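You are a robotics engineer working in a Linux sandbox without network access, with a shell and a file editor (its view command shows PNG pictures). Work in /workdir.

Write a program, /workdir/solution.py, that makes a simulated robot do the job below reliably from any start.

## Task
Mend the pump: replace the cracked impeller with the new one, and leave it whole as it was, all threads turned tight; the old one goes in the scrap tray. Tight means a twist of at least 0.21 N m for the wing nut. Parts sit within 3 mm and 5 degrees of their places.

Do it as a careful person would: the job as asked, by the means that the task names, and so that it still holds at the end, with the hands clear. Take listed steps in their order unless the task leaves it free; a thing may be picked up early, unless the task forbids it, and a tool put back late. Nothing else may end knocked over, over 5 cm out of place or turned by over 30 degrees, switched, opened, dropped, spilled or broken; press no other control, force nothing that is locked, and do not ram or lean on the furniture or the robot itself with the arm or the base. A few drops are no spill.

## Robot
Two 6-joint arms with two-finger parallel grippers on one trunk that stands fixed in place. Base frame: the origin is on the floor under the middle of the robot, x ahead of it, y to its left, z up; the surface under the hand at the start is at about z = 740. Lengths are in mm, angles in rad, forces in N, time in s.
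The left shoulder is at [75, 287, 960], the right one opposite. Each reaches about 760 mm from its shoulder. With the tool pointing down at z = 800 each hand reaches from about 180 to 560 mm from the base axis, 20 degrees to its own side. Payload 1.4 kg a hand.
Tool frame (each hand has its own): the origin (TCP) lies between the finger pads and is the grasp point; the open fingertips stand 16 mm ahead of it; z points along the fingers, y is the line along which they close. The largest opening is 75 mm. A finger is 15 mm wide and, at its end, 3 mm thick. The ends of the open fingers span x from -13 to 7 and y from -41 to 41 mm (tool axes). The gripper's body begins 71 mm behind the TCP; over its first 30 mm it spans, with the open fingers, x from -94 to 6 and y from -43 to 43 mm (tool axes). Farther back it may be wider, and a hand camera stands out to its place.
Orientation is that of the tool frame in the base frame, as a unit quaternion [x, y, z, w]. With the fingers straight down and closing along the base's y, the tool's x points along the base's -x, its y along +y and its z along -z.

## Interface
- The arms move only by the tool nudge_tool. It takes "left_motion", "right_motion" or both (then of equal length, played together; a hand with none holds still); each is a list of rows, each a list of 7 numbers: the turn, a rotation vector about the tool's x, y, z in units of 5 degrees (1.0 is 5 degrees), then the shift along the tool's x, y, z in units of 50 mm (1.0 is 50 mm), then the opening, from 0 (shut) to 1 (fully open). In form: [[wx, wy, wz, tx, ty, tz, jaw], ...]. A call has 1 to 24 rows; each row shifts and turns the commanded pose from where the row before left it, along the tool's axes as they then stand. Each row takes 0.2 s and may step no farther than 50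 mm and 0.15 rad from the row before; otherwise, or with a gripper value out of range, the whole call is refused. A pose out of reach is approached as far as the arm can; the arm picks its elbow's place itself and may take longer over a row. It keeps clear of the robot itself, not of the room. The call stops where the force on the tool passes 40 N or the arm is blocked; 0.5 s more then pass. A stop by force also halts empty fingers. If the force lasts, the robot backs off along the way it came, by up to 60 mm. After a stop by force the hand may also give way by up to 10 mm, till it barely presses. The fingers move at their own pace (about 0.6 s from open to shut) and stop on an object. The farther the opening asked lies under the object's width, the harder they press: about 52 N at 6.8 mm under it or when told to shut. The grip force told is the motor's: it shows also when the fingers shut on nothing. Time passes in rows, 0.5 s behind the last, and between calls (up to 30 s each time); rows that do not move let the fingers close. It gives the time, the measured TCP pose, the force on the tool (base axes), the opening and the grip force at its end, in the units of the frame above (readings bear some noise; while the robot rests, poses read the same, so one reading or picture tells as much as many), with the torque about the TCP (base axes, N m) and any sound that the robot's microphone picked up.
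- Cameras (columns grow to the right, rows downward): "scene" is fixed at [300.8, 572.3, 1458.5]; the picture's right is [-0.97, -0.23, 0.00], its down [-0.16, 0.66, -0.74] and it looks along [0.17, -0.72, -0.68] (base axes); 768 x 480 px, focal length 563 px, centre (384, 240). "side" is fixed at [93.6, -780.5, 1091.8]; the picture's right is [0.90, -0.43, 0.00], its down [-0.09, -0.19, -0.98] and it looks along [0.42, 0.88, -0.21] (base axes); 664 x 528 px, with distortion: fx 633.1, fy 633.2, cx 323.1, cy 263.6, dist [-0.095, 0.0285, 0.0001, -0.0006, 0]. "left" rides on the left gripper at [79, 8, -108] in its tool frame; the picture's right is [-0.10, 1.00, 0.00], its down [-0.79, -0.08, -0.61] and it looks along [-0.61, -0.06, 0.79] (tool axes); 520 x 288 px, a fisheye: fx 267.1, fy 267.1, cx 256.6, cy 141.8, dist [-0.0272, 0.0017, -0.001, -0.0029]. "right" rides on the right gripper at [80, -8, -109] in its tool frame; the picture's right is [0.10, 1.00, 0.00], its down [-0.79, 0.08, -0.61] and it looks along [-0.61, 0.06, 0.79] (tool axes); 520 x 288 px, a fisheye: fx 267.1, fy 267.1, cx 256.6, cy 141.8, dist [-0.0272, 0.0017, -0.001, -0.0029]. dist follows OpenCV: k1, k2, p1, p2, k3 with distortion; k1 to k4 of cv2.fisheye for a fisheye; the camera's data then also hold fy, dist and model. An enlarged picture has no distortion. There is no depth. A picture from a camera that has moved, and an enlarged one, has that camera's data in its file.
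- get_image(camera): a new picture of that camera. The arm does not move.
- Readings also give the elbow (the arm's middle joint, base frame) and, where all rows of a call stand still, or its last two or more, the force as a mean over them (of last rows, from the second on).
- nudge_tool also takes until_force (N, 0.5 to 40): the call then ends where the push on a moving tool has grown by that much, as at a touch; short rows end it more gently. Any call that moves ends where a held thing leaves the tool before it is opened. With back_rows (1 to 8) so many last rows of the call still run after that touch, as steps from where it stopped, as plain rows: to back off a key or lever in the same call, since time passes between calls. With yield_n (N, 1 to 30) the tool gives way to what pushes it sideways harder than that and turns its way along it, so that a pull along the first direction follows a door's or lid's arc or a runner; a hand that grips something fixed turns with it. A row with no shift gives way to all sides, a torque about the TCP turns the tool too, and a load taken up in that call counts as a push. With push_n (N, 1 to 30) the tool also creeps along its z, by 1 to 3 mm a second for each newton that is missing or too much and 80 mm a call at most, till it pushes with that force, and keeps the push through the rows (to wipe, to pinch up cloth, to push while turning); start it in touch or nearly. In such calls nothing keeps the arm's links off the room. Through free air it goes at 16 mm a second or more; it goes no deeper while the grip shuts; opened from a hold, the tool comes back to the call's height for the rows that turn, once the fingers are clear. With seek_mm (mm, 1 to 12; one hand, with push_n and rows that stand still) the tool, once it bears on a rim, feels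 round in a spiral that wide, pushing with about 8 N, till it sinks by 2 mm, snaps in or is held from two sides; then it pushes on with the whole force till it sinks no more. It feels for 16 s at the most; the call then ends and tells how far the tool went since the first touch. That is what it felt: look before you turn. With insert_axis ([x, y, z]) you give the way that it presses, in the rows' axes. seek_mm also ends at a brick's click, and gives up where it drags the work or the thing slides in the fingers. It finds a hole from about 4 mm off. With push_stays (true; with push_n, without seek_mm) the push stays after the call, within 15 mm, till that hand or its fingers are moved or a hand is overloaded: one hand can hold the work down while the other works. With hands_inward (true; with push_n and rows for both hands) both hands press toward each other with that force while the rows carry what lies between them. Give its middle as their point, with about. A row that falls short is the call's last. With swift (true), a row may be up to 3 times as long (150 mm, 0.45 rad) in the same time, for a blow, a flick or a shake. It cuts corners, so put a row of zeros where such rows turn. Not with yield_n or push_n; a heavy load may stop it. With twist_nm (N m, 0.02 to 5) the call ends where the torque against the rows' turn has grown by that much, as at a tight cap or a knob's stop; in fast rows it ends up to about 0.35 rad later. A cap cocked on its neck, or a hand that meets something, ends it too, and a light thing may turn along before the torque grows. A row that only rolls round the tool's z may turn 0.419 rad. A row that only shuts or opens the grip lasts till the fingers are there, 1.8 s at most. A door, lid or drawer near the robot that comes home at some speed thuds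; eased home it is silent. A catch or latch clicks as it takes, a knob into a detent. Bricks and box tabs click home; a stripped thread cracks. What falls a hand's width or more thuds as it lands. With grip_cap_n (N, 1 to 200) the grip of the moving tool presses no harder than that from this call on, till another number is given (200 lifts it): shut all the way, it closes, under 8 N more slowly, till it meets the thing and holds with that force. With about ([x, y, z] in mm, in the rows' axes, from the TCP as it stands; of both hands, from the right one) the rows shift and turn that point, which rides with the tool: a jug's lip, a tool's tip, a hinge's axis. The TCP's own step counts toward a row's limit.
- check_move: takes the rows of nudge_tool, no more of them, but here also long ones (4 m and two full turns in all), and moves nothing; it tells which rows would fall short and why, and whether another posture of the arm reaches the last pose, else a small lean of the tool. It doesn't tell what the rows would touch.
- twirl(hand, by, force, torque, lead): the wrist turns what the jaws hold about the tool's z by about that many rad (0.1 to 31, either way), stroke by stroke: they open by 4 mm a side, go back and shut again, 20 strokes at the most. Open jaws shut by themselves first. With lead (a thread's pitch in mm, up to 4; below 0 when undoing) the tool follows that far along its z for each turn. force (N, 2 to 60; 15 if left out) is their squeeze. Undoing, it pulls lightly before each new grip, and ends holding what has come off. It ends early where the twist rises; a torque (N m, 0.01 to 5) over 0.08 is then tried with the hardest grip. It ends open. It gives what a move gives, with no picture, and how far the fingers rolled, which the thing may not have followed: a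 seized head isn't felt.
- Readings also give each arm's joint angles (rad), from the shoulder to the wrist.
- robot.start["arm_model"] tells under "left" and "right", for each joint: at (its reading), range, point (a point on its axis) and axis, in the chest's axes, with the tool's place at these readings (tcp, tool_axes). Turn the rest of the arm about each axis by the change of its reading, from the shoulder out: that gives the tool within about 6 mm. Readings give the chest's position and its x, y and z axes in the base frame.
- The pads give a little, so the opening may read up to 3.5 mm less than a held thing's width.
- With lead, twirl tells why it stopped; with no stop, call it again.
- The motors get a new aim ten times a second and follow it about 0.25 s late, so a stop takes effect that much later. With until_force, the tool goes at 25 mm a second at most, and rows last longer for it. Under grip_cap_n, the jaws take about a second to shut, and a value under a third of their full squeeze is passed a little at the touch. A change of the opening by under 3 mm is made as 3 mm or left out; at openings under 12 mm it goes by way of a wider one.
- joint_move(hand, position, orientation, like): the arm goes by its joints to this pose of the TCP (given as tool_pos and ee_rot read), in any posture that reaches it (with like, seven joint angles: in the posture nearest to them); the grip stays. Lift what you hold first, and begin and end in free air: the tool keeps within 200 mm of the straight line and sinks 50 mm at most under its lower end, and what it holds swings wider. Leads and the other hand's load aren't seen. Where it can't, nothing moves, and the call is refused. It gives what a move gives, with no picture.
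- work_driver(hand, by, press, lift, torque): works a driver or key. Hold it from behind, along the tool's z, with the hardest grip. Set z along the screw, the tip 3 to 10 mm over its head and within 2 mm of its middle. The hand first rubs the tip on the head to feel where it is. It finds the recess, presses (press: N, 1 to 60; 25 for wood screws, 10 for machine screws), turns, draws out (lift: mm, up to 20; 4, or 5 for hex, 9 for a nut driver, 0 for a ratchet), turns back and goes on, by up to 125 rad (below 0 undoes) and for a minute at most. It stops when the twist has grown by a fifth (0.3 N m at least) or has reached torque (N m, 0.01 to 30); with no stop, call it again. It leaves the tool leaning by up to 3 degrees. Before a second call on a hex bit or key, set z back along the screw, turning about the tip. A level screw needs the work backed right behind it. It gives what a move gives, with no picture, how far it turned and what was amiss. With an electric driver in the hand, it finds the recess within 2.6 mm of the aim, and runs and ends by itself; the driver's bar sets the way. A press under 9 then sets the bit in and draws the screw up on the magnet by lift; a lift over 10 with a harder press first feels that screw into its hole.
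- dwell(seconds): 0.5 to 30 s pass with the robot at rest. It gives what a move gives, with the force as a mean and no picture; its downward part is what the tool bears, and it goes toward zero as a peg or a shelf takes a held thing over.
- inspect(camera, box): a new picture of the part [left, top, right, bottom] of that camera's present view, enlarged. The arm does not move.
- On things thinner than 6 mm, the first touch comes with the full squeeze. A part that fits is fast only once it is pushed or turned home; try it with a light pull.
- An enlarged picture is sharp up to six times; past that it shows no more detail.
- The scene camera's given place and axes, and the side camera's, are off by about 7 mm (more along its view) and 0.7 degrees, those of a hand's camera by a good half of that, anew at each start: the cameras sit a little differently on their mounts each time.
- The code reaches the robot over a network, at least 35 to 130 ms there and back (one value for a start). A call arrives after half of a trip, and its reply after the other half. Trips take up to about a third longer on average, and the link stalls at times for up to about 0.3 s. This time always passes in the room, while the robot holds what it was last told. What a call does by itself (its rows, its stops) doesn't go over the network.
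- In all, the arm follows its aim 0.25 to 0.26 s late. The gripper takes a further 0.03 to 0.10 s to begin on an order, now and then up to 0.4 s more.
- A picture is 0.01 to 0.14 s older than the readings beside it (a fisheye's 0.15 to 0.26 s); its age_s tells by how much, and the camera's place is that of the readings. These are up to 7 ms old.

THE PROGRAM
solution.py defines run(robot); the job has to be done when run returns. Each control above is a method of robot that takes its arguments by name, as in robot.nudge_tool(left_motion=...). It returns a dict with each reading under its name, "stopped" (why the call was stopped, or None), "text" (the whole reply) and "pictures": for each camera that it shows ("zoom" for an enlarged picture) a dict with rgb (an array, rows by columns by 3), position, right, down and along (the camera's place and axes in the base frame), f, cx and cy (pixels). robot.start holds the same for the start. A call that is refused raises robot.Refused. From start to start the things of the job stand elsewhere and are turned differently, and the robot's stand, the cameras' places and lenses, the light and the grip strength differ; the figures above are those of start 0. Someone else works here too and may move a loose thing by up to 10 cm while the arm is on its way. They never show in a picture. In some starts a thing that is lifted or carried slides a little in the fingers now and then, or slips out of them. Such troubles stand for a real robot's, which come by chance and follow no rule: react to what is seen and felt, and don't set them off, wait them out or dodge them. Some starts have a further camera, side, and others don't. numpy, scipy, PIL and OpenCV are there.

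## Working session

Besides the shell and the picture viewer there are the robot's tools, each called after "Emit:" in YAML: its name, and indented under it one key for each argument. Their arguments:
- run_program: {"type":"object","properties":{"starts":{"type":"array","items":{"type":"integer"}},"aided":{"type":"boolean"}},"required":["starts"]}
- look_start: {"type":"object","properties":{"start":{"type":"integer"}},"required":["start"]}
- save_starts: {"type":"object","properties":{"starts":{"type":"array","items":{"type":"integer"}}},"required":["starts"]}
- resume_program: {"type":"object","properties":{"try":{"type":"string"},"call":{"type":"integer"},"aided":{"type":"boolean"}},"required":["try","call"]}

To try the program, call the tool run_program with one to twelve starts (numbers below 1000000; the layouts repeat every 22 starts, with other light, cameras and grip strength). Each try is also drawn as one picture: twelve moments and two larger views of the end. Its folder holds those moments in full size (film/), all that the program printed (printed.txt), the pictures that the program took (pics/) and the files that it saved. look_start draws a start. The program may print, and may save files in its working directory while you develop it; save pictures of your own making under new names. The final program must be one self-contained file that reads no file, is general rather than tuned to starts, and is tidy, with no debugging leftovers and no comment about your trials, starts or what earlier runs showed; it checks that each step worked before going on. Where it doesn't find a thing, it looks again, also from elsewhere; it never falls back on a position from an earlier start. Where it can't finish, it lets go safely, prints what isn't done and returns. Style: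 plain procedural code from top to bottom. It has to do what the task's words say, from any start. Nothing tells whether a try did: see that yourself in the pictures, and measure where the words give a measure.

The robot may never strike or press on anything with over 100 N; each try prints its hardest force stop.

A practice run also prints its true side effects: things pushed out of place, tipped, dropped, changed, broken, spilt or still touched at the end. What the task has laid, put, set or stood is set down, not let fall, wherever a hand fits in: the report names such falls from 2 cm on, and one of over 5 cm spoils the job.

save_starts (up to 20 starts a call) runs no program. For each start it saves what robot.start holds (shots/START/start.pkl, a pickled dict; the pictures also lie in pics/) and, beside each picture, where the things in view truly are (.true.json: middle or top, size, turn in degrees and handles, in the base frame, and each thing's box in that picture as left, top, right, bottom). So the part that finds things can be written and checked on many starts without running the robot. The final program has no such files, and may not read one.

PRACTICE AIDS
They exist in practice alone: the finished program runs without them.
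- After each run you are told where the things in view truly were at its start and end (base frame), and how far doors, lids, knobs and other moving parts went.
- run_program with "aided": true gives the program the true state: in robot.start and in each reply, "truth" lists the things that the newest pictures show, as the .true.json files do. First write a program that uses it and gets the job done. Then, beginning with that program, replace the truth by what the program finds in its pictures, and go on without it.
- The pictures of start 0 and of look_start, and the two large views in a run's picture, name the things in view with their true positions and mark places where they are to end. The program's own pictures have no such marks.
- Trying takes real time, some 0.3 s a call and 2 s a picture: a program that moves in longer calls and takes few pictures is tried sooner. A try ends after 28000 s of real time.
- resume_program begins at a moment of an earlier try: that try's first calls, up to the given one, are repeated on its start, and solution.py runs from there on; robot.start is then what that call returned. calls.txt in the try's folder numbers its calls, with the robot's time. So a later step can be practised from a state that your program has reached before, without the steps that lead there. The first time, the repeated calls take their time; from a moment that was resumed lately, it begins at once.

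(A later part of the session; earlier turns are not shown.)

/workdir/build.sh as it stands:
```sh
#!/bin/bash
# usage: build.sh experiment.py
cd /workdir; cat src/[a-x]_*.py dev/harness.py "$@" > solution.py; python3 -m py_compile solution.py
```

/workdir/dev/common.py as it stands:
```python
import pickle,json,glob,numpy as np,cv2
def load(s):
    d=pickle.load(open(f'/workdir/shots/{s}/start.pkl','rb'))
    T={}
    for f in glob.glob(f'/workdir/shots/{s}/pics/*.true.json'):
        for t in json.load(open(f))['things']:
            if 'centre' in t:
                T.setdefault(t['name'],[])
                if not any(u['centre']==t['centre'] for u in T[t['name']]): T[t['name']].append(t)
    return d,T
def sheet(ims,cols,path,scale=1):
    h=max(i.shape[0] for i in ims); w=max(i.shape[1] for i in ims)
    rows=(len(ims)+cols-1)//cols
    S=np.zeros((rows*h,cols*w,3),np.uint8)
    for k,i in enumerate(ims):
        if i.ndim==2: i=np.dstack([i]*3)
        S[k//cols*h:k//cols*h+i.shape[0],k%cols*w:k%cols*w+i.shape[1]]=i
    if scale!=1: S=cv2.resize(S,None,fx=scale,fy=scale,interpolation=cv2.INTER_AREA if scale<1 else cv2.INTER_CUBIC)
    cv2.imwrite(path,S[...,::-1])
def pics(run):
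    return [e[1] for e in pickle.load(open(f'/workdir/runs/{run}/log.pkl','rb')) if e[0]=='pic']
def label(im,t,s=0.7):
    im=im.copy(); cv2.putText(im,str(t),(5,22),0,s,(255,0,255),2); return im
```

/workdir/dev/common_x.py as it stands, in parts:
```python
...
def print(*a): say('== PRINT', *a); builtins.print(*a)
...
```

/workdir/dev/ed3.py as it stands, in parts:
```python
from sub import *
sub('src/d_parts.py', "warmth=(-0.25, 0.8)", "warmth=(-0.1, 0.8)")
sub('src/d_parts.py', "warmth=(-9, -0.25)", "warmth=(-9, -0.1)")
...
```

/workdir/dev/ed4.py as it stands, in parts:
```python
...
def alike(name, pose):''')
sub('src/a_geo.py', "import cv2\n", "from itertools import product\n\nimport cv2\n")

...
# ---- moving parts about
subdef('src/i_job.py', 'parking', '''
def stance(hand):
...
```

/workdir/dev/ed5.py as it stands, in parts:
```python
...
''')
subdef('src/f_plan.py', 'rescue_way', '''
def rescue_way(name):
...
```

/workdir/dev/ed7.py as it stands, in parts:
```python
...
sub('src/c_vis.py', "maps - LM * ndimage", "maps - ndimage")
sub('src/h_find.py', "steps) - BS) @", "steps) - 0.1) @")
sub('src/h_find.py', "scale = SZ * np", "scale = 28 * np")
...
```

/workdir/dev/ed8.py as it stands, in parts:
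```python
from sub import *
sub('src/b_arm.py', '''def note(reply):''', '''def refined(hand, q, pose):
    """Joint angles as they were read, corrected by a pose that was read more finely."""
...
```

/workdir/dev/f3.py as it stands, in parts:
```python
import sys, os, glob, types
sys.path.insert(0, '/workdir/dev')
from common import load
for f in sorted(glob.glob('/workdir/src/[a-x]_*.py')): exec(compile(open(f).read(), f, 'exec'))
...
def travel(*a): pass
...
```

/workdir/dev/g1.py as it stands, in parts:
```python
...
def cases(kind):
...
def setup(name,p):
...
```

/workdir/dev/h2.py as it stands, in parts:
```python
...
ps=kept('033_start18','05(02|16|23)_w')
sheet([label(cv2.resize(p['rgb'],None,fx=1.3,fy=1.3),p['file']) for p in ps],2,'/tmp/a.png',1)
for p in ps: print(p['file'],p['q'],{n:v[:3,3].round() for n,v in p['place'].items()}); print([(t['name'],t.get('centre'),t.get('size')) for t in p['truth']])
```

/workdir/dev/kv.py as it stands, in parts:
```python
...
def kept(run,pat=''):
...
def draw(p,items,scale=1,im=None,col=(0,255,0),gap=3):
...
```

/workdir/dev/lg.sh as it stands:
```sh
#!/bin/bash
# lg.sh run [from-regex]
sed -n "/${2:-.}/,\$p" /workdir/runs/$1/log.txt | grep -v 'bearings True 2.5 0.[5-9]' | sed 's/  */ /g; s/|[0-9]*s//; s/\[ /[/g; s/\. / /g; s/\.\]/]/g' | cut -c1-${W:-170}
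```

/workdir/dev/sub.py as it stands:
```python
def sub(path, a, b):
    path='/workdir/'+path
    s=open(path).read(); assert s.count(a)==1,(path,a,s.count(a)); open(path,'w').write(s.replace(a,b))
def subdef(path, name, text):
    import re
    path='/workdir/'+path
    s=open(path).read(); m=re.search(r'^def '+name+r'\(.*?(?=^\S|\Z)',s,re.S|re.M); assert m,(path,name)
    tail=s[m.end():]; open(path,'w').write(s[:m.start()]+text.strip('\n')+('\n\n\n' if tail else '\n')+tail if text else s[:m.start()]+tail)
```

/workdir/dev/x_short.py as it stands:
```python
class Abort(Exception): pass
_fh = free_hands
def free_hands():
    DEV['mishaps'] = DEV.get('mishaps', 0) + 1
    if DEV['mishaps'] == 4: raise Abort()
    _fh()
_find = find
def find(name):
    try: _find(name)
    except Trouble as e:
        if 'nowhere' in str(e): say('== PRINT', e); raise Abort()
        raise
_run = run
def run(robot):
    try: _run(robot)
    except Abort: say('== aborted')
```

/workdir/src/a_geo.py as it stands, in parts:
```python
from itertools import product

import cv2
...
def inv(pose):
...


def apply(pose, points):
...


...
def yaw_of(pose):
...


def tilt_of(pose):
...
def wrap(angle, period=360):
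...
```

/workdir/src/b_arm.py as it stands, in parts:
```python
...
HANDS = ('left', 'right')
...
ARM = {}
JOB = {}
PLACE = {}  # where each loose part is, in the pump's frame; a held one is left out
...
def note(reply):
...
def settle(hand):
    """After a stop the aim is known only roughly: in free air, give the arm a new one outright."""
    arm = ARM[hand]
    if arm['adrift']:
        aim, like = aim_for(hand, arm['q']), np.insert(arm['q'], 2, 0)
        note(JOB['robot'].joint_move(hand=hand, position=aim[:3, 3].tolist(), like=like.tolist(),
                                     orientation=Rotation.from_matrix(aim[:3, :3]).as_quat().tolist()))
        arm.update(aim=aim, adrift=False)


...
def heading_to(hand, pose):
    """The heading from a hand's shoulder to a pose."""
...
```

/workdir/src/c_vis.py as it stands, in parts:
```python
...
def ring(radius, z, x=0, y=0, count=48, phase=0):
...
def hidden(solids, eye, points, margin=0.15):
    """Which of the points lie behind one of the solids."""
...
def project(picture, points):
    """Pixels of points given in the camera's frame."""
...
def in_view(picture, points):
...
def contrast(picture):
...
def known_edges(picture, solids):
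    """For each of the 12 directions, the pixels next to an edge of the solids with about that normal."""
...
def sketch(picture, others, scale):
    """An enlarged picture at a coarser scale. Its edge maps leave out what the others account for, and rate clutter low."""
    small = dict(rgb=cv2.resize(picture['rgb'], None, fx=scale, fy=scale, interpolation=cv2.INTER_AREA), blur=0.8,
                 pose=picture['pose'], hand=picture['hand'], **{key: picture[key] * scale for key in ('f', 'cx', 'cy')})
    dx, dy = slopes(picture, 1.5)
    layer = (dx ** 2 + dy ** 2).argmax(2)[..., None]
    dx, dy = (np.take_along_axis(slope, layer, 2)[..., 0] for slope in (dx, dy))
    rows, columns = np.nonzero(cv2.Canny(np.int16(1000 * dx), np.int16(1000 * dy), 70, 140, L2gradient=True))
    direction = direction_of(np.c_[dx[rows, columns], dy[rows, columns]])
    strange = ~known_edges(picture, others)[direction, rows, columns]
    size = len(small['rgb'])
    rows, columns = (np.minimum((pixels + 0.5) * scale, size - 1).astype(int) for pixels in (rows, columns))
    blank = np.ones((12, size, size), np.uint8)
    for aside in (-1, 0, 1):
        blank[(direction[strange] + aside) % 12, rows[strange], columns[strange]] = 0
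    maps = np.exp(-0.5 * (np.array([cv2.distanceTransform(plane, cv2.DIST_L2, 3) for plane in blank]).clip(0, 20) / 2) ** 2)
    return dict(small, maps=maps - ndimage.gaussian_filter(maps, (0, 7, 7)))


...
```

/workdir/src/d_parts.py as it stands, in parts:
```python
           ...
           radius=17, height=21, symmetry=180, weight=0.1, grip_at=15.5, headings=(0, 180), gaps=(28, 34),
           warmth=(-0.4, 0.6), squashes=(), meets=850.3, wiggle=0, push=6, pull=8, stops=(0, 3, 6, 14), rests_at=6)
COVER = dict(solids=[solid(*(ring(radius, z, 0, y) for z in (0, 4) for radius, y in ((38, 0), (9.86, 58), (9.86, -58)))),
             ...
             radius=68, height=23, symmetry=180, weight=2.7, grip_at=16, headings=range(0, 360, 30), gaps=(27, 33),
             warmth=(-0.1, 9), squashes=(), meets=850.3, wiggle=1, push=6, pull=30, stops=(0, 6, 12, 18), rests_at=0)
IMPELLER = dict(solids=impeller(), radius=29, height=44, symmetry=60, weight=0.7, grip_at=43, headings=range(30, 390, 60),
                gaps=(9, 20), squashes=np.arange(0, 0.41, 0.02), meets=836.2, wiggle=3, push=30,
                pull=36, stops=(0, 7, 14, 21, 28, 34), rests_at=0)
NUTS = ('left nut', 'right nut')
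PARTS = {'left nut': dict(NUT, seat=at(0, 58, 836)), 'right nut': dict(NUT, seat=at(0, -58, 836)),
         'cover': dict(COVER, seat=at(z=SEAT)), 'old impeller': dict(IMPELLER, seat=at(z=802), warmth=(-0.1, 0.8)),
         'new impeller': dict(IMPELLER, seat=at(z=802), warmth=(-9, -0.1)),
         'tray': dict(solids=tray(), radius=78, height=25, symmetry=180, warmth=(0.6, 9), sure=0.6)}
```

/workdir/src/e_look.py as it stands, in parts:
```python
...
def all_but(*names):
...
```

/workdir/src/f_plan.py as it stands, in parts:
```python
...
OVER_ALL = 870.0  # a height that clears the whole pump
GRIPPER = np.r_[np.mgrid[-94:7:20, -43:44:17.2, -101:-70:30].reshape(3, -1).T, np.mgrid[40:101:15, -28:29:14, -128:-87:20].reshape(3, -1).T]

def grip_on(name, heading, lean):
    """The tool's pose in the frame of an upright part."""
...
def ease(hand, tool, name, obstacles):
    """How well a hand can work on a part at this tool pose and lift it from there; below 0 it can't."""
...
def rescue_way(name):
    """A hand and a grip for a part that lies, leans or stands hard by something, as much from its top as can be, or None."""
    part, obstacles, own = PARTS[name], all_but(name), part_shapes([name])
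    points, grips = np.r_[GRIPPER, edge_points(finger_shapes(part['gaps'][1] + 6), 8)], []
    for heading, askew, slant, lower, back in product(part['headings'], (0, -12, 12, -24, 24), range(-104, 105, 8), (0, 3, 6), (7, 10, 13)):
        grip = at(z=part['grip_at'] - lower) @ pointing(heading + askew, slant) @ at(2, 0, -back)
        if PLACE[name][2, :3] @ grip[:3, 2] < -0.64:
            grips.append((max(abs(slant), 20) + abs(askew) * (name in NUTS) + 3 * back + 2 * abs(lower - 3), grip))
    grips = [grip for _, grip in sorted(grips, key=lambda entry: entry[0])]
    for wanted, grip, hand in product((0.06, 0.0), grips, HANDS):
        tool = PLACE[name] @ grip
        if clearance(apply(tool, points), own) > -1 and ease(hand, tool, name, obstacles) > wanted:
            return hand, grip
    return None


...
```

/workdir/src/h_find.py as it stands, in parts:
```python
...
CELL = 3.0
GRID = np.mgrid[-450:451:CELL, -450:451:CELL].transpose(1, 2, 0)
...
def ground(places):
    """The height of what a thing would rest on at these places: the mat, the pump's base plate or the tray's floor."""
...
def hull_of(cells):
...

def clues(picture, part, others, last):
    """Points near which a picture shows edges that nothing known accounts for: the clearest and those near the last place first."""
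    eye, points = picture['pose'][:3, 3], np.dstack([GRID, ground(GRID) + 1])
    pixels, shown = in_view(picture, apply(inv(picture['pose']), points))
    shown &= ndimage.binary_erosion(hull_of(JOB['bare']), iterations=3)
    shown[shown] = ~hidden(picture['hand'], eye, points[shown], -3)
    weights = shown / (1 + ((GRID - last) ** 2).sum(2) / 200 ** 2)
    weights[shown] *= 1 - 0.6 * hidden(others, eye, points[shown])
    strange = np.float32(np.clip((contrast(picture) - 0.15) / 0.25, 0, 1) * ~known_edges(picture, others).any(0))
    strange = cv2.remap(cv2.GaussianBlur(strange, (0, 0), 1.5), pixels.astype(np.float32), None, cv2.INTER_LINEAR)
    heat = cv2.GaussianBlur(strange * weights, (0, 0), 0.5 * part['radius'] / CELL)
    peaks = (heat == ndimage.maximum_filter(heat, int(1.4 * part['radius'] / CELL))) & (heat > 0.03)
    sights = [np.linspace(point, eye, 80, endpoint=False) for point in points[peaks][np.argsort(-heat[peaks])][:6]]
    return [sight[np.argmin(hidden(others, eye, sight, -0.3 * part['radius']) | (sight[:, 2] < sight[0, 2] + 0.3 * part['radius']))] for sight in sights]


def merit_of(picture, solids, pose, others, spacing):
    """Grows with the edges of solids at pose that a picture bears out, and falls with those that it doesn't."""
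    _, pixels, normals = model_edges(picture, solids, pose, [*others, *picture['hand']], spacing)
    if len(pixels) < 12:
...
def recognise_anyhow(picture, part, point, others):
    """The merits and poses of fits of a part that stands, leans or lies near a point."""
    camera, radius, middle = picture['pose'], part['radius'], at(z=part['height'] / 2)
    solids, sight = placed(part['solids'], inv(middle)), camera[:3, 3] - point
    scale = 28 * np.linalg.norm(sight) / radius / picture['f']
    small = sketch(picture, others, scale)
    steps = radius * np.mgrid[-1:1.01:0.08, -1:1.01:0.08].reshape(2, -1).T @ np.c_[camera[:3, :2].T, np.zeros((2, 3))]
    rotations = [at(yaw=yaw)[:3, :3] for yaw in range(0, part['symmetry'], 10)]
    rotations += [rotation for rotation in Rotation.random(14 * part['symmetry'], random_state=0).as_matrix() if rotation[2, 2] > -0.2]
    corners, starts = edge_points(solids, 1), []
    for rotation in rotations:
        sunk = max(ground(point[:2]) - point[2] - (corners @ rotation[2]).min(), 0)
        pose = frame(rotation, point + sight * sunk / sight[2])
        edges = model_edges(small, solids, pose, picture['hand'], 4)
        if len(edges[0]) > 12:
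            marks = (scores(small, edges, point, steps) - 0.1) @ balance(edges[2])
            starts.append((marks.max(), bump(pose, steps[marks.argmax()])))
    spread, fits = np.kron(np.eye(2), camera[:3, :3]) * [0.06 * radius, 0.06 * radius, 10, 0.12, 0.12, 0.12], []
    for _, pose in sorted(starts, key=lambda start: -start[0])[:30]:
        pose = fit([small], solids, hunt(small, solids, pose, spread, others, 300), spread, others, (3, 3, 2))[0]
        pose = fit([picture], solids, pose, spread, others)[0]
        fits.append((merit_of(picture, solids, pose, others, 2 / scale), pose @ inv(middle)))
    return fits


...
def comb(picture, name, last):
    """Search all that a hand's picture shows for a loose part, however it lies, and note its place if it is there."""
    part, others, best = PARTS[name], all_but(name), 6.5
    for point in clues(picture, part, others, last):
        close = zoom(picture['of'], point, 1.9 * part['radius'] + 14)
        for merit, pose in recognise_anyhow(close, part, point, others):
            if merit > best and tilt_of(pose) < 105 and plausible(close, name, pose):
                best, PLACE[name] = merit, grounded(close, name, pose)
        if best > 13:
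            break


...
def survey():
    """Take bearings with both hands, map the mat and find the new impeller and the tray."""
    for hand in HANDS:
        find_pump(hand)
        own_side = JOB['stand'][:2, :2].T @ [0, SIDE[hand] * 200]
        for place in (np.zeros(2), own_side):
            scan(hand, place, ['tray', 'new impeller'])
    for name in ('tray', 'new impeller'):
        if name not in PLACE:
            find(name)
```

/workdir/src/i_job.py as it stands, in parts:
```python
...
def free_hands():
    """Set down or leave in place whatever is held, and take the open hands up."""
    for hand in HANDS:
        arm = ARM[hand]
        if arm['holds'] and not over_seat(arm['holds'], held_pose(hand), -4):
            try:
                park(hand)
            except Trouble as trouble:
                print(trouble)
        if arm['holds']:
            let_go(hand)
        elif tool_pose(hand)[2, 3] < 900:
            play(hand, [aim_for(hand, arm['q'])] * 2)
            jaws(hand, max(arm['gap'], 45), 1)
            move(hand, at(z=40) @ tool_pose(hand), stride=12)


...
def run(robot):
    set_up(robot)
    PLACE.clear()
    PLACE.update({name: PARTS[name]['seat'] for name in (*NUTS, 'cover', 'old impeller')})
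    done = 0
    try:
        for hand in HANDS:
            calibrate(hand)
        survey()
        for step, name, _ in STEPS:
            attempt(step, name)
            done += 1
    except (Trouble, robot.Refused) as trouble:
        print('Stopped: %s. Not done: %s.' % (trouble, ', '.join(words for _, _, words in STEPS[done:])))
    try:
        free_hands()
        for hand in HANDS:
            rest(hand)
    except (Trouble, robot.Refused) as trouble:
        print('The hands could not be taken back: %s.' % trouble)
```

```bash
cd /workdir; W=200 dev/lg.sh 033_start18 'trial drop new' | grep -v -E "^#[0-9]+ (travel|carry|bear )" | head -70; cat dev/g1.py | head -60; cat dev/g3.py
```

```text
#604 == trial drop new impeller
#604 way new impeller left [-3.2 1.9 49.2] yaw -30.0 tilt 15.0
#610 spot new impeller True 1 0.75 [-139.1 250.7 752.9] yaw 38.4 tilt 0.3 [-0.2 -1.1 -1.4 -0.3 -0 0.1] ('true', (array([-138., 247., 774]), 8.0, 0, [752.0, 796.0]))
#613 spot new impeller True 1 0.77 [-140.2 250.8 752.6] yaw 38.5 tilt 0.2 [-1 0.1 -0.3 -0.1 0 0.1] ('true', (array([-138., 247., 774]), 8.0, 0, [752.0, 796.0]))
#620 pinch new impeller [-143.8 250.1 801.4] yaw 8.5 tilt 15.2 F [-0.11 -0.2 -0.5 ] T [0.01 0.01 0.05] gap 11.0 50.4
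#629 bearings True 4 0.46 [1.78 1.38 -3.41 0.1 -0.13 -0.04]
#630 anyhow [16 -213 786] (3.9, '[-5.2 -201 806.1] yaw 159.9 tilt 49.2')
#631 anyhow [96 -189 768] (3.3, '[88.9 -202.9 778.8] yaw 4.2 tilt 37.6')
#632 anyhow [90 -276 768] (6.3, '[40 -243 802.4] yaw -159.3 tilt 39.4')
#633 anyhow [21 -168 786] (2.4, '[50.9 -144 805.6] yaw -75.9 tilt 85.8')
#634 anyhow [-98 22 764] (-0.5, '[-138.9 14.6 769 ] yaw 18.9 tilt 66.0')
#635 anyhow [-103 105 764] (-3.7, '[-67.8 58.1 748.7] yaw 134.4 tilt 74.7')
#635 == comb new impeller False False
#637 bearings True 2.5 0.36 [-0.97 -0.84 0.84 -0.03 0.05 0.22]
#637 recognise r 29 [0 0] 0.17 [-1 2.3 797.4] yaw -3.6 tilt 1.3
#640 bearings False 4 0.42 [2.61 2.72 -3.29 0.17 -0.97 -0.15]
#641 anyhow [15 -170 786] (2.6, '[42.9 -144.9 804.5] yaw -90.6 tilt 80.8')
#642 anyhow [12 -202 783] (4.1, '[24.8 -213.4 806.3] yaw -89.7 tilt 89.8')
#643 anyhow [52 -173 786] (2.1, '[53.1 -170 767.5] yaw 127.0 tilt 84.4')
#644 anyhow [78 -277 768] (2.8, '[44.8 -245.9 769.9] yaw 86.1 tilt 77.2')
#645 anyhow [-104 35 764] (-1.5, '[-127.6 10.5 791.5] yaw 174.3 tilt 54.3')
#646 anyhow [-133 -186 779] (3.4, '[-175.5 -173.7 771.8] yaw -164.3 tilt 66.5')
#646 == comb new impeller False False
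#649 bearings True 4 0.48 [0.83 -1.48 -0.68 -0.11 -0.22 -0.02]
#650 anyhow [99 -191 768] (6.5, '[71 -201 788.4] yaw 154.0 tilt 48.5')
#650 plausible new impeller False 0.78
#651 anyhow [97 -278 768] (4.2, '[68.4 -245.1 767.9] yaw 62.4 tilt 69.8')
#652 anyhow [6 -15 841] (20.6, '[-10.6 -31.7 832.4] yaw -179.9 tilt 1.0')
#652 plausible new impeller True -0.89
#652 plausible new impeller True -0.89
#652 plausible new impeller True -0.89
#652 == comb new impeller [-10.6 -31.7 832.4] yaw -179.9 tilt 0.0 ('true', (array([-10., -32., 854]), -30.0, 0, [832.0, 876.0]))
#652 way new impeller right [3.2 1.9 49.2] yaw -150.0 tilt 15.0
#656 spot new impeller True 1 0.73 [-10.3 -31.1 831.6] yaw -179.9 tilt 0.2 [0.3 0.5 -0.8 -0.1 0.2 -0.1] ('true', (array([-10., -32., 854]), -30.0, 0, [832.0, 876.0]))
#659 spot new impeller True 1 0.73 [-10.3 -31.2 831.7] yaw -179.9 tilt 0.3 [-0 -0.1 0.1 -0.1 0.1 0.1] ('true', (array([-10., -32., 854]), -30.0, 0, [832.0, 876.0]))
#663 pinch new impeller [-13.1 -32.3 881 ] yaw 30.2 tilt 14.6 F [0.04 -1.3 0 ] T [0.06 0.03 0.02] gap 11.0 49.6
#663 parking (None,) [-105 -120 752] yaw 177.4 tilt 0.0
#667 bearings True 2.5 0.46 [1.25 3.36 -1.91 -0.31 0.27 0.68]
#667 examine True 0.34 11.0 22 0.63 [-107.3 -122.4 781.1] yaw 177.2 tilt 0.1 [-0.6 -0.2 1.3 0.4 -0.5 0 ] ('true', (array([-105., -120., 803]), -33.0, 0, [781.0, 825.0]))
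#672 let go [-106.4 -121.8 839.5] yaw 27.4 tilt 14.1 F [-1.95 -1.11 -0.3 ] T [0.06 -0.04 -0.01] gap 31.9 0.2
#674 spot new impeller True 1 0.77 [-105.9 -120.9 751.9] yaw 177.4 tilt 0.2 [0.1 0.7 -0.3 -0.1 -0.2 0.1] ('true', (array([-104., -120., 774]), -32.0, 0, [752.0, 796.0]))
#674 == recovered new impeller [-105.9 -120.9 751.9] yaw 177.4 tilt 0.2 ('true', (array([-104., -120., 774]), -32.0, 0, [752.0, 796.0]))
from kv import *
import kv,os,time
CASES=[('028','0359|0365|0371','cover'),('028','0391|0397|0403','new impeller'),('028','0423','right nut'),('029','0361','left nut'),('029','0387|0393|0399','left nut'),('029','0458|0464|0470','cover')]
def cases(kind):
    for run,pat,name in CASES:
        for p in kept(run,'(%s)_%s'%(pat,kind)): yield name,p
    if kind=='dw':
        for p in kept('025_start15','0346_w|0353_w'): yield 'old impeller',p
ARM.update(left=dict(holds=None),right=dict(holds=None))
KEY={'cover':'cover','new impeller':'new','old impeller':'cracked','left nut':'nut','right nut':'nut'}
COVER28=pickle.load(open('/tmp/c28.pkl','rb')) if os.path.exists('/tmp/c28.pkl') else at(-900,0,0)
IMP28=pickle.load(open('/tmp/i28.pkl','rb')) if os.path.exists('/tmp/i28.pkl') else at(900,0,0)
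def setup(name,p):
    p['hand']=[dict(b,filled=True) for b in p['hand']]
    PLACE.clear(); PLACE.update({a:b for a,b in p['place'].items() if a!=name})
    if p['run'].startswith('028') and name!='cover': PLACE.pop('cover',None)
    if p['run'].startswith('028') and 'nut' in name: PLACE.pop('new impeller',None)
    if p['run'].startswith('029') and name=='cover': PLACE.pop('left nut',None); PLACE.pop('new impeller',None)
    o=np.array([t['centre'] for t in p['truth'] if t['name']=='pump body' and 'centre' in t][0])*[1,1,0]
    c=[(np.array(t['centre'])-o,t.get('tilt'),t.get('yaw')) for t in p['truth'] if KEY[name] in t['name'] and 'centre' in t]
    if 'nut' in name: c=[x for x in c if (x[0][1]>0)==(name=='left nut')]
    if p['run'].startswith('029') and name=='left nut' and int(p['file'][:4])>370:
        PLACE['right nut']=at(-11,93,MAT,114); return np.array([-29,106,759.]),90,180
    if p['run'].startswith('028') and name!='cover': PLACE['cover']=COVER28
    if p['run'].startswith('028') and 'nut' in name: PLACE['new impeller']=IMP28
    return c[0] if c else None
if __name__=='__main__':
    for name,p in cases('dw'):
        print(name,p['file'],setup(name,p),list(PLACE),p['pose'][:3,3].round())
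    for name,p in cases('dz'): print(p['rgb'].shape,round(p['f']),end='; ')
from g1 import *
exec(open('new_find.py').read()); exec(open('new_clues.py').read())
ims=[]
for name,p in cases('dw'):
    c,tilt,yaw=setup(name,p); part=PARTS[name]; eye=p['pose'][:3,3]
    bare=cv2.imread(sorted(glob.glob('/workdir/runs/%s/bare*.png'%('026_start18' if p['run'][:3]!='025' else '025_start15')))[0],0)>0
    board=cv2.fillConvexPoly(np.zeros(bare.shape,np.uint8),cv2.convexHull(cv2.findNonZero(np.uint8(bare))),1)>0
    board=ndimage.binary_erosion(board,iterations=3)
    pts,h=clues(p,part,all_but(name),board,c[:2]+[40,-30])
    u=(pts-eye)/np.linalg.norm(pts-eye,axis=1)[:,None]; d=np.linalg.norm(np.cross(u,c-eye),axis=1)/part['radius']
    print(name,p['file'],'rank',np.flatnonzero(d<.8)[:1],'d %.2f'%d.min(),'depth %.0f'%(u[d.argmin()]@(pts[d.argmin()]-c)),h[:7].round(2))
    im=p['rgb'].copy()
    for i,q in enumerate(pts[:6]): x,y=project(p,apply(inv(p['pose']),q)).astype(int); cv2.putText(im,str(i),(int(x)-5,int(y)+5),0,.6,(0,255,0) if d[i]<.8 else (255,0,255),2)
    ims.append(im)
sheet(ims,4,'/tmp/v.png',0.85)
```

```bash
cd /workdir/dev; cat > h4.py <<'EOF'
from kv import *
ARM.update(left=dict(holds=None),right=dict(holds=None))
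bare=cv2.imread(sorted(glob.glob('/workdir/runs/026_start18/bare*.png'))[0],0)>0
JOB['bare']=bare
ims=[]
for p in kept('033_start18','06(29|40|49)_w'):
    PLACE.clear(); PLACE.update({a:b for a,b in p['place'].items() if a!='new impeller'})
    pts=clues(p,IMPELLER,all_but('new impeller'),np.array([-10,-30.]))
    im=draw(p,[(all_but('new impeller'),np.eye(4))],1.3)
    for i,q in enumerate(pts): x,y=(project(p,apply(inv(p['pose']),q))*1.3).astype(int); cv2.putText(im,str(i),(int(x)-5,int(y)+5),0,.7,(255,0,255),2)
    ims.append(im)
sheet(ims,2,'/tmp/a.png',1)
EOF
python3 h4.py
```

```text
(no output)
```

View /tmp/a.png

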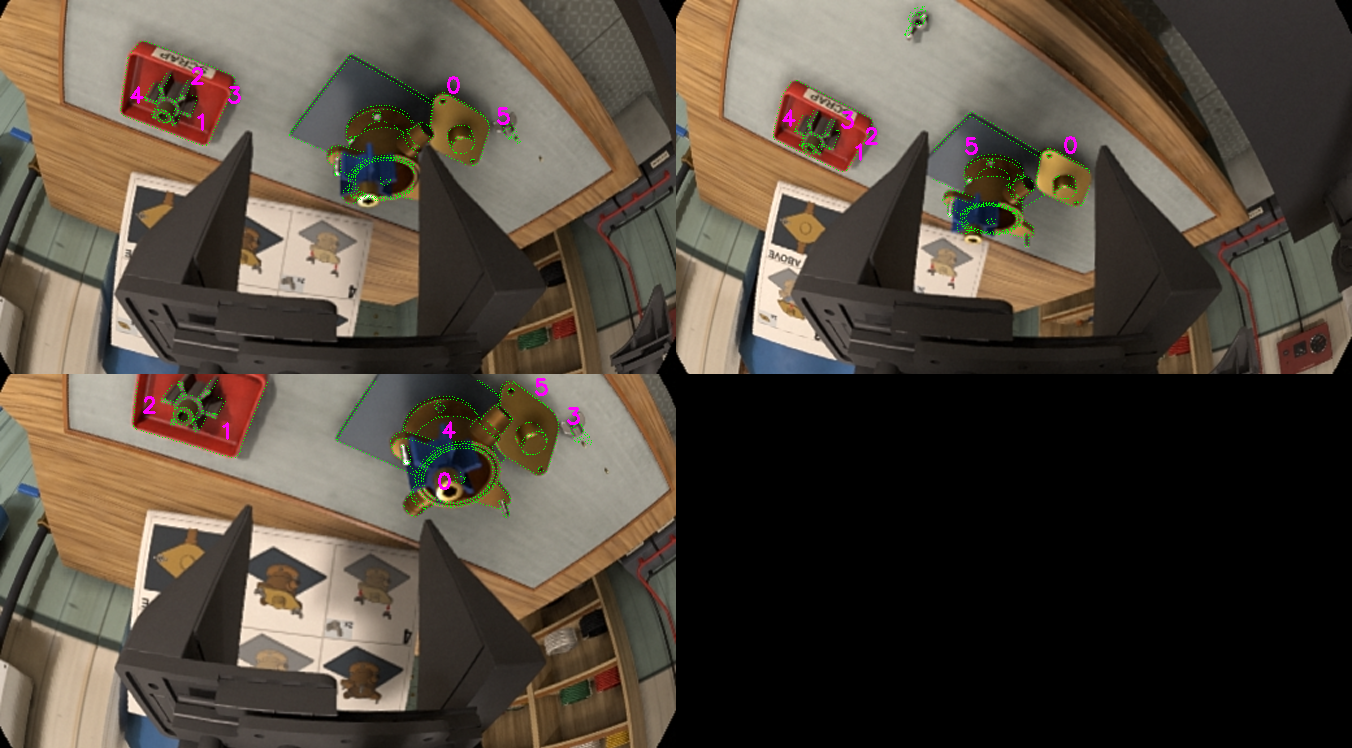

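```bash
cd /workdir/dev; cat > ed9.py <<'EOF'
from sub import *
subdef('src/h_find.py','clues','''
def clues(picture, part, others, last):
    """Points near which a picture shows edges that nothing known accounts for: the clearest and those near the last place first."""
    eye, points = picture['pose'][:3, 3], np.dstack([GRID, ground(GRID) + 1])
    pixels, shown = in_view(picture, apply(inv(picture['pose']), points))
    shown[shown] = ~hidden(picture['hand'], eye, points[shown], -3)
    weights = 1.0 * (shown & ndimage.binary_erosion(hull_of(JOB['bare']), iterations=3))
    weights[shown] = np.where(hidden(others, eye, points[shown]), 0.4, weights[shown])
    strange = np.float32(np.clip((contrast(picture) - 0.15) / 0.25, 0, 1) * ~known_edges(picture, others).any(0))
    strange = cv2.remap(cv2.GaussianBlur(strange, (0, 0), 1.5), pixels.astype(np.float32), None, cv2.INTER_LINEAR)
    heat = cv2.GaussianBlur(strange * weights, (0, 0), 0.5 * part['radius'] / CELL)
    peaks = (heat == ndimage.maximum_filter(heat, int(1.4 * part['radius'] / CELL))) & (heat > 0.03)
    found = []
    for foot, clearness in zip(points[peaks], heat[peaks]):
        sight = np.linspace(foot, eye, 80, endpoint=False)
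        point = sight[np.argmin(hidden(others, eye, sight, -0.3 * part['radius']) | (sight[:, 2] < foot[2] + 0.3 * part['radius']))]
        found.append((clearness / (1 + ((point[:2] - last) ** 2).sum() / 130 ** 2), point))
    return [point for _, point in sorted(found, key=lambda clue: -clue[0])[:6]]
''')
sub('src/h_find.py',"if rotation[2, 2] > -0.2]","if tilt_of(rotation) < part['topples']]")
sub('src/h_find.py',"tilt_of(pose) < 105 and","tilt_of(pose) < part['topples'] + 3 and")
sub('src/d_parts.py',"stops=(0, 3, 6, 14), rests_at=6)","stops=(0, 3, 6, 14), rests_at=6, topples=122)")
sub('src/d_parts.py',"stops=(0, 6, 12, 18), rests_at=0)","stops=(0, 6, 12, 18), rests_at=0, topples=102)")
sub('src/d_parts.py',"stops=(0, 7, 14, 21, 28, 34), rests_at=0)","stops=(0, 7, 14, 21, 28, 34), rests_at=0, topples=112)")
sub('src/f_plan.py',"""GRIPPER = np.r_[np.mgrid[-94:7:20, -43:44:17.2, -101:-70:30].reshape(3, -1).T, np.mgrid[40:101:15, -28:29:14, -128:-87:20].reshape(3, -1).T]""",
"""GRIPPER = np.vstack([np.mgrid[-94:7:20, -43:44:17.2, -101:-70:30].reshape(3, -1).T,  # its body, its camera and the wrist
                     np.mgrid[40:101:15, -28:29:14, -128:-87:20].reshape(3, -1).T, *(ring(75, z, -56, count=20) for z in (-135, -170, -205))])""")
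sub('src/f_plan.py',"""    for hand in HANDS:
        for heading in PARTS[name]['headings']:
            for lean in (15, 5, 25, 35):
                grip = grip_on(name, heading, lean)
                first = ease(hand, PLACE[name] @ grip, name, obstacles)
                both = min(first, max(ease(hand, target @ grip, name, obstacles) for target in targets)) if first > 0 else first
                if both > 0:
                    twist = abs(wrap(yaw_of(PLACE[name] @ grip) - heading_to(hand, PLACE[name])))
                    ways.append((both - 0.005 * abs(lean - 15) - 0.0003 * twist, hand, grip))
""","""    for hand, heading, lean in product(HANDS, PARTS[name]['headings'], (15, 5, 25, 35)):
        grip = grip_on(name, heading, lean)
        first = ease(hand, PLACE[name] @ grip, name, obstacles) if tilt_of(PLACE[name]) < 25 else -1
        both = min(first, max(ease(hand, target @ grip, name, obstacles) for target in targets)) if first > 0 else first
        if both > 0:
            twist = abs(wrap(yaw_of(PLACE[name] @ grip) - heading_to(hand, PLACE[name])))
            ways.append((both - 0.005 * abs(lean - 15) - 0.0003 * twist, hand, grip))
""")
sub('src/f_plan.py',"""        if PLACE[name][2, :3] @ grip[:3, 2] < -0.64:
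            grips.append((max(abs(slant), 20) + abs(askew) * (name in NUTS) + 3 * back + 2 * abs(lower - 3), grip))""",
"""        _, sideways, upward = PLACE[name][2, :3] @ grip[:3, :3]
        if upward < -0.64:
            grips.append((max(abs(slant), 20) + abs(askew) * (name in NUTS) + 3 * back + 2 * abs(lower - 3) + 40 * abs(sideways), grip))""")
EOF
python3 ed9.py; python3 h4.py; cat > g3.py <<'EOF'
from g1 import *
def all_cases():
    for name,p in cases('dw'): yield name,p,setup(name,p)[0]
for name,p,c in all_cases():
    part=PARTS[name]; eye=p['pose'][:3,3]
    JOB['bare']=cv2.imread(sorted(glob.glob('/workdir/runs/%s/bare*.png'%('026_start18' if p['run'][:3]!='025' else '025_start15')))[0],0)>0
    pts=np.array(clues(p,part,all_but(name),c[:2]+[40,-30]))
    u=(pts-eye)/np.linalg.norm(pts-eye,axis=1)[:,None]; d=np.linalg.norm(np.cross(u,c-eye),axis=1)/part['radius']
    print(name,p['file'],'rank',np.flatnonzero(d<.8)[:1],'d %.2f'%d.min(),'depth %.0f'%(u[d.argmin()]@(pts[d.argmin()]-c)),len(pts))
EOF
python3 g3.py
```

```text
cover 0359_dw rank [0] d 0.09 depth 13 2
cover 0365_dw rank [0] d 0.30 depth 12 3
cover 0371_dw rank [0] d 0.08 depth 17 2
new impeller 0391_dw rank [0] d 0.32 depth 0 6
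new impeller 0397_dw rank [0] d 0.51 depth 9 6
new impeller 0403_dw rank [0] d 0.28 depth 5 6
right nut 0423_dw rank [0] d 0.29 depth 2 6
left nut 0361_dw rank [0] d 0.32 depth -1 6
left nut 0387_dw rank [0] d 0.38 depth -6 6
left nut 0393_dw rank [0] d 0.24 depth -5 6
left nut 0399_dw rank [0] d 0.37 depth -5 6
cover 0458_dw rank [0] d 0.20 depth 13 4
cover 0464_dw rank [0] d 0.14 depth 20 2
cover 0470_dw rank [0] d 0.31 depth 22 4
old impeller 0346_w rank [0] d 0.54 depth 46 6
old impeller 0353_w rank [0] d 0.44 depth 50 6
```

View /tmp/a.png

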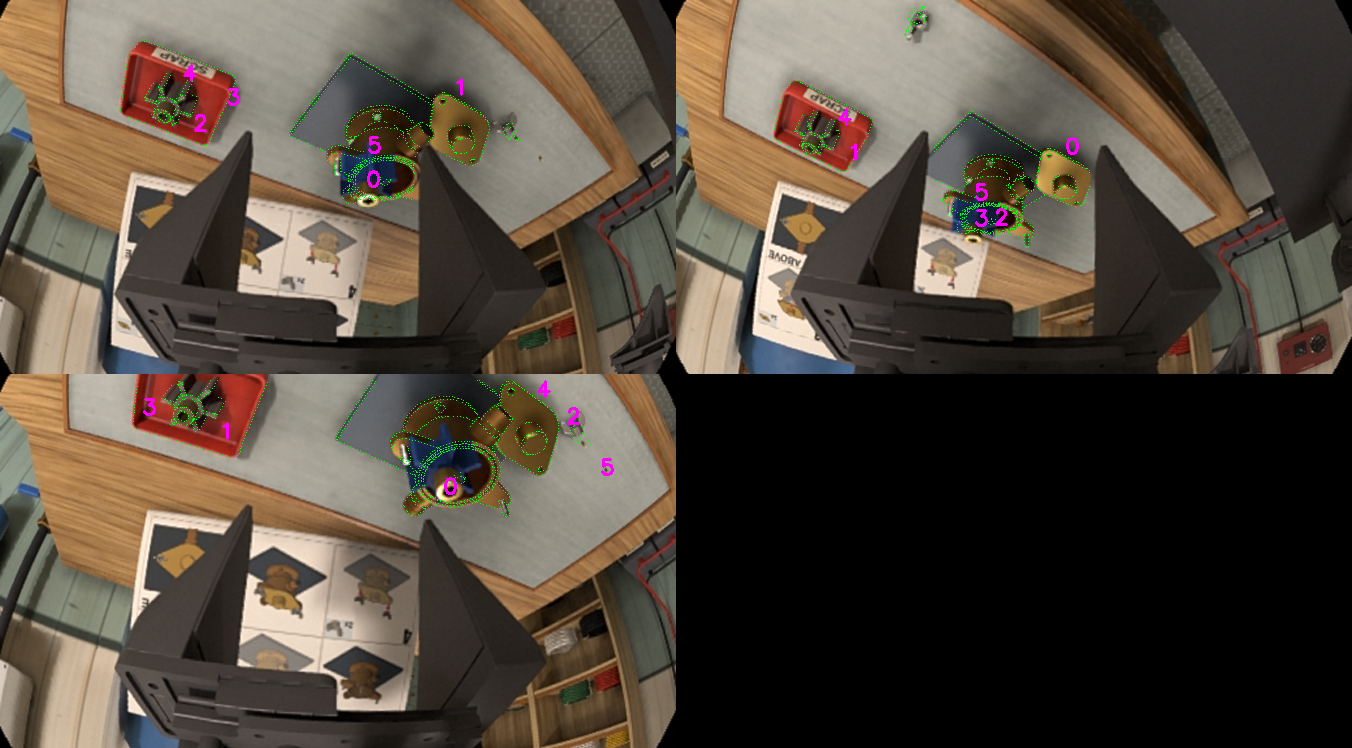

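```bash
cd /workdir/dev; (timeout 500 python3 mock.py 0 14 2>&1 | tail -20 | cut -c1-200) & (timeout 500 python3 f3.py 3 2>&1 | tail -12 | cut -c1-200) ; wait; cd ..; ./build.sh dev/common_x.py dev/x_short.py; nproc
```

```text
  File "<string>", line 6, in outer
  File "/workdir/src/h_find.py", line 195, in comb
    for merit, pose in recognise_anyhow(close, part, point, others):
                       ~~~~~~~~~~~~~~~~^^^^^^^^^^^^^^^^^^^^^^^^^^^^
  File "<string>", line 6, in outer
  File "/workdir/src/h_find.py", line 104, in recognise_anyhow
    marks = (scores(small, edges, point, steps) - 0.1) @ balance(edges[2])
             ~~~~~~^^^^^^^^^^^^^^^^^^^^^^^^^^^^
  File "/workdir/src/c_vis.py", line 249, in scores
    return edge_maps(picture)[direction_of(normals), pixels[..., 1], pixels[..., 0]] * inside
           ~~~~~~~~~~~~~~~~~~^^^^^^^^^^^^^^^^^^^^^^^^^^^^^^^^^^^^^^^^^^^^^^^^^^^^^^^
IndexError: index 1382 is out of bounds for axis 2 with size 883
0 [455. -50.] calls 464 t 761 cpu 8 room 0.14 bad None []
     | [-60. 135. | [ -90. -120. | cover right/15.0 | [ -90. -285. | old impeller right/15.0 | new impeller left/25.0 | cover right/15.0 | left nut left/15.0 | right nut right/15.0
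14 [505. 100.] calls 458 t 744 cpu 8 room 0.05 bad None []
     | [-105. 75. | [-105. -60. | cover left/15.0 | [ -90. -165. | old impeller right/35.0 | new impeller left/15.0 | cover left/25.0 | left nut left/15.0 | right nut left/25.0
2
```

```bash
cd /workdir/dev; cat f3.py | head -40; grep -n "inspect" -A8 mock.py | head -40
```

```text
import sys, os, glob, types
sys.path.insert(0, '/workdir/dev')
from common import load
for f in sorted(glob.glob('/workdir/src/[a-x]_*.py')): exec(compile(open(f).read(), f, 'exec'))
exec(open('/workdir/dev/harness.py').read())
def snap(h, w=None): return aim_picture(dict(d['pictures'][h], blur=.8, of=h, q=ARM[h]['q'], gap=ARM[h]['gap']))
def travel(*a): pass
exec(open('/workdir/dev/common_x.py').read())
def checkpoint(n): pass
os.chdir('/tmp/mock'); DEV['out'] = sys.stdout
d, T = load(int(sys.argv[1])); set_up(types.SimpleNamespace(start=d)); PLACE.update({name: PARTS[name]['seat'] for name in (*NUTS, 'cover', 'old impeller')})
survey(); find('left nut')
```

```bash
cd /workdir/dev; cat > ed10.py <<'EOF'
from sub import *
sub('src/c_vis.py',"""    size = len(small['rgb'])
    rows, columns = (np.minimum((pixels + 0.5) * scale, size - 1).astype(int) for pixels in (rows, columns))
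    blank = np.ones((12, size, size), np.uint8)
""","""    blank = np.ones((12, *small['rgb'].shape[:2]), np.uint8)
    rows, columns = (np.minimum((pixels + 0.5) * scale, size - 1).astype(int) for pixels, size in zip((rows, columns), blank.shape[1:]))
""")
sub('src/b_arm.py',"""        note(JOB['robot'].joint_move(hand=hand, position=aim[:3, 3].tolist(), like=like.tolist(),
                                     orientation=Rotation.from_matrix(aim[:3, :3]).as_quat().tolist()))
        arm.update(aim=aim, adrift=False)
""","""        with suppress(JOB['robot'].Refused):
            note(JOB['robot'].joint_move(hand=hand, position=aim[:3, 3].tolist(), like=like.tolist(),
                                         orientation=Rotation.from_matrix(aim[:3, :3]).as_quat().tolist()))
            arm.update(aim=aim, adrift=False)
""")
sub('src/a_geo.py',"from itertools import product\n","from contextlib import suppress\nfrom itertools import product\n")
sub('src/i_job.py',"""        except Trouble as trouble:
            print('Mishap: %s.' % trouble)""","""        except (Trouble, JOB['robot'].Refused) as trouble:
            print('Mishap: %s.' % trouble)""")
sub('src/i_job.py',"""    except (Trouble, robot.Refused) as trouble:
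        print('Stopped""","""    except Exception as trouble:
        print('Stopped""")
EOF
python3 ed10.py; timeout 560 python3 f3.py 3 2>&1 | tail -12 | cut -c1-200; cd ..; ./build.sh dev/common_x.py dev/x_short.py
```

```text
#0|7s travel left [-140.9  154.9 1010.5] yaw 1.0 tilt 1.4 err [  16.4 -316.6   20.5] 74.9
#0|7s travel right [-120.1 -160.4 1012.9] yaw 1.0 tilt 3.4 err [ -32.5 -151.8   47.9] 74.9
#0|7s bearings True 4 0.63 [ 0.16  0.13 -0.27 -0.03  0.05 -0.01]
#0|17s anyhow [-90. 154. 762.] (-4.6, '[-109.6  170.3  761.2] yaw -19.8 tilt 84.5')
#0|27s anyhow [ 65. 151. 762.] (-0.0, '[ 80.4 134.5 768.1] yaw 18.6 tilt 51.0')
#0|36s anyhow [-13.  33. 844.] (-2.1, '[-16.6  29.1 847. ] yaw -48.9 tilt 72.2')
#0|46s anyhow [-58. 142. 762.] (0.4, '[-50.7 146.9 759.7] yaw 173.2 tilt 49.1')
#0|55s anyhow [-78.  48. 762.] (-0.3, '[-79.4  49.8 772.9] yaw 162.0 tilt 82.2')
#0|64s anyhow [-28.  -9. 842.] (0.1, '[-19.8  12.6 856.1] yaw 139.3 tilt 71.2')
#0|64s == comb left nut False False
#0|64s bearings True 2.5 0.63 [ 0.13  0.13 -0.23 -0.01  0.03 -0.  ]
#0|65s recognise r 17 [ 0. 58.] 0.54 [ -4.7  57.1 826.7] yaw 121.0 tilt 1.2
```

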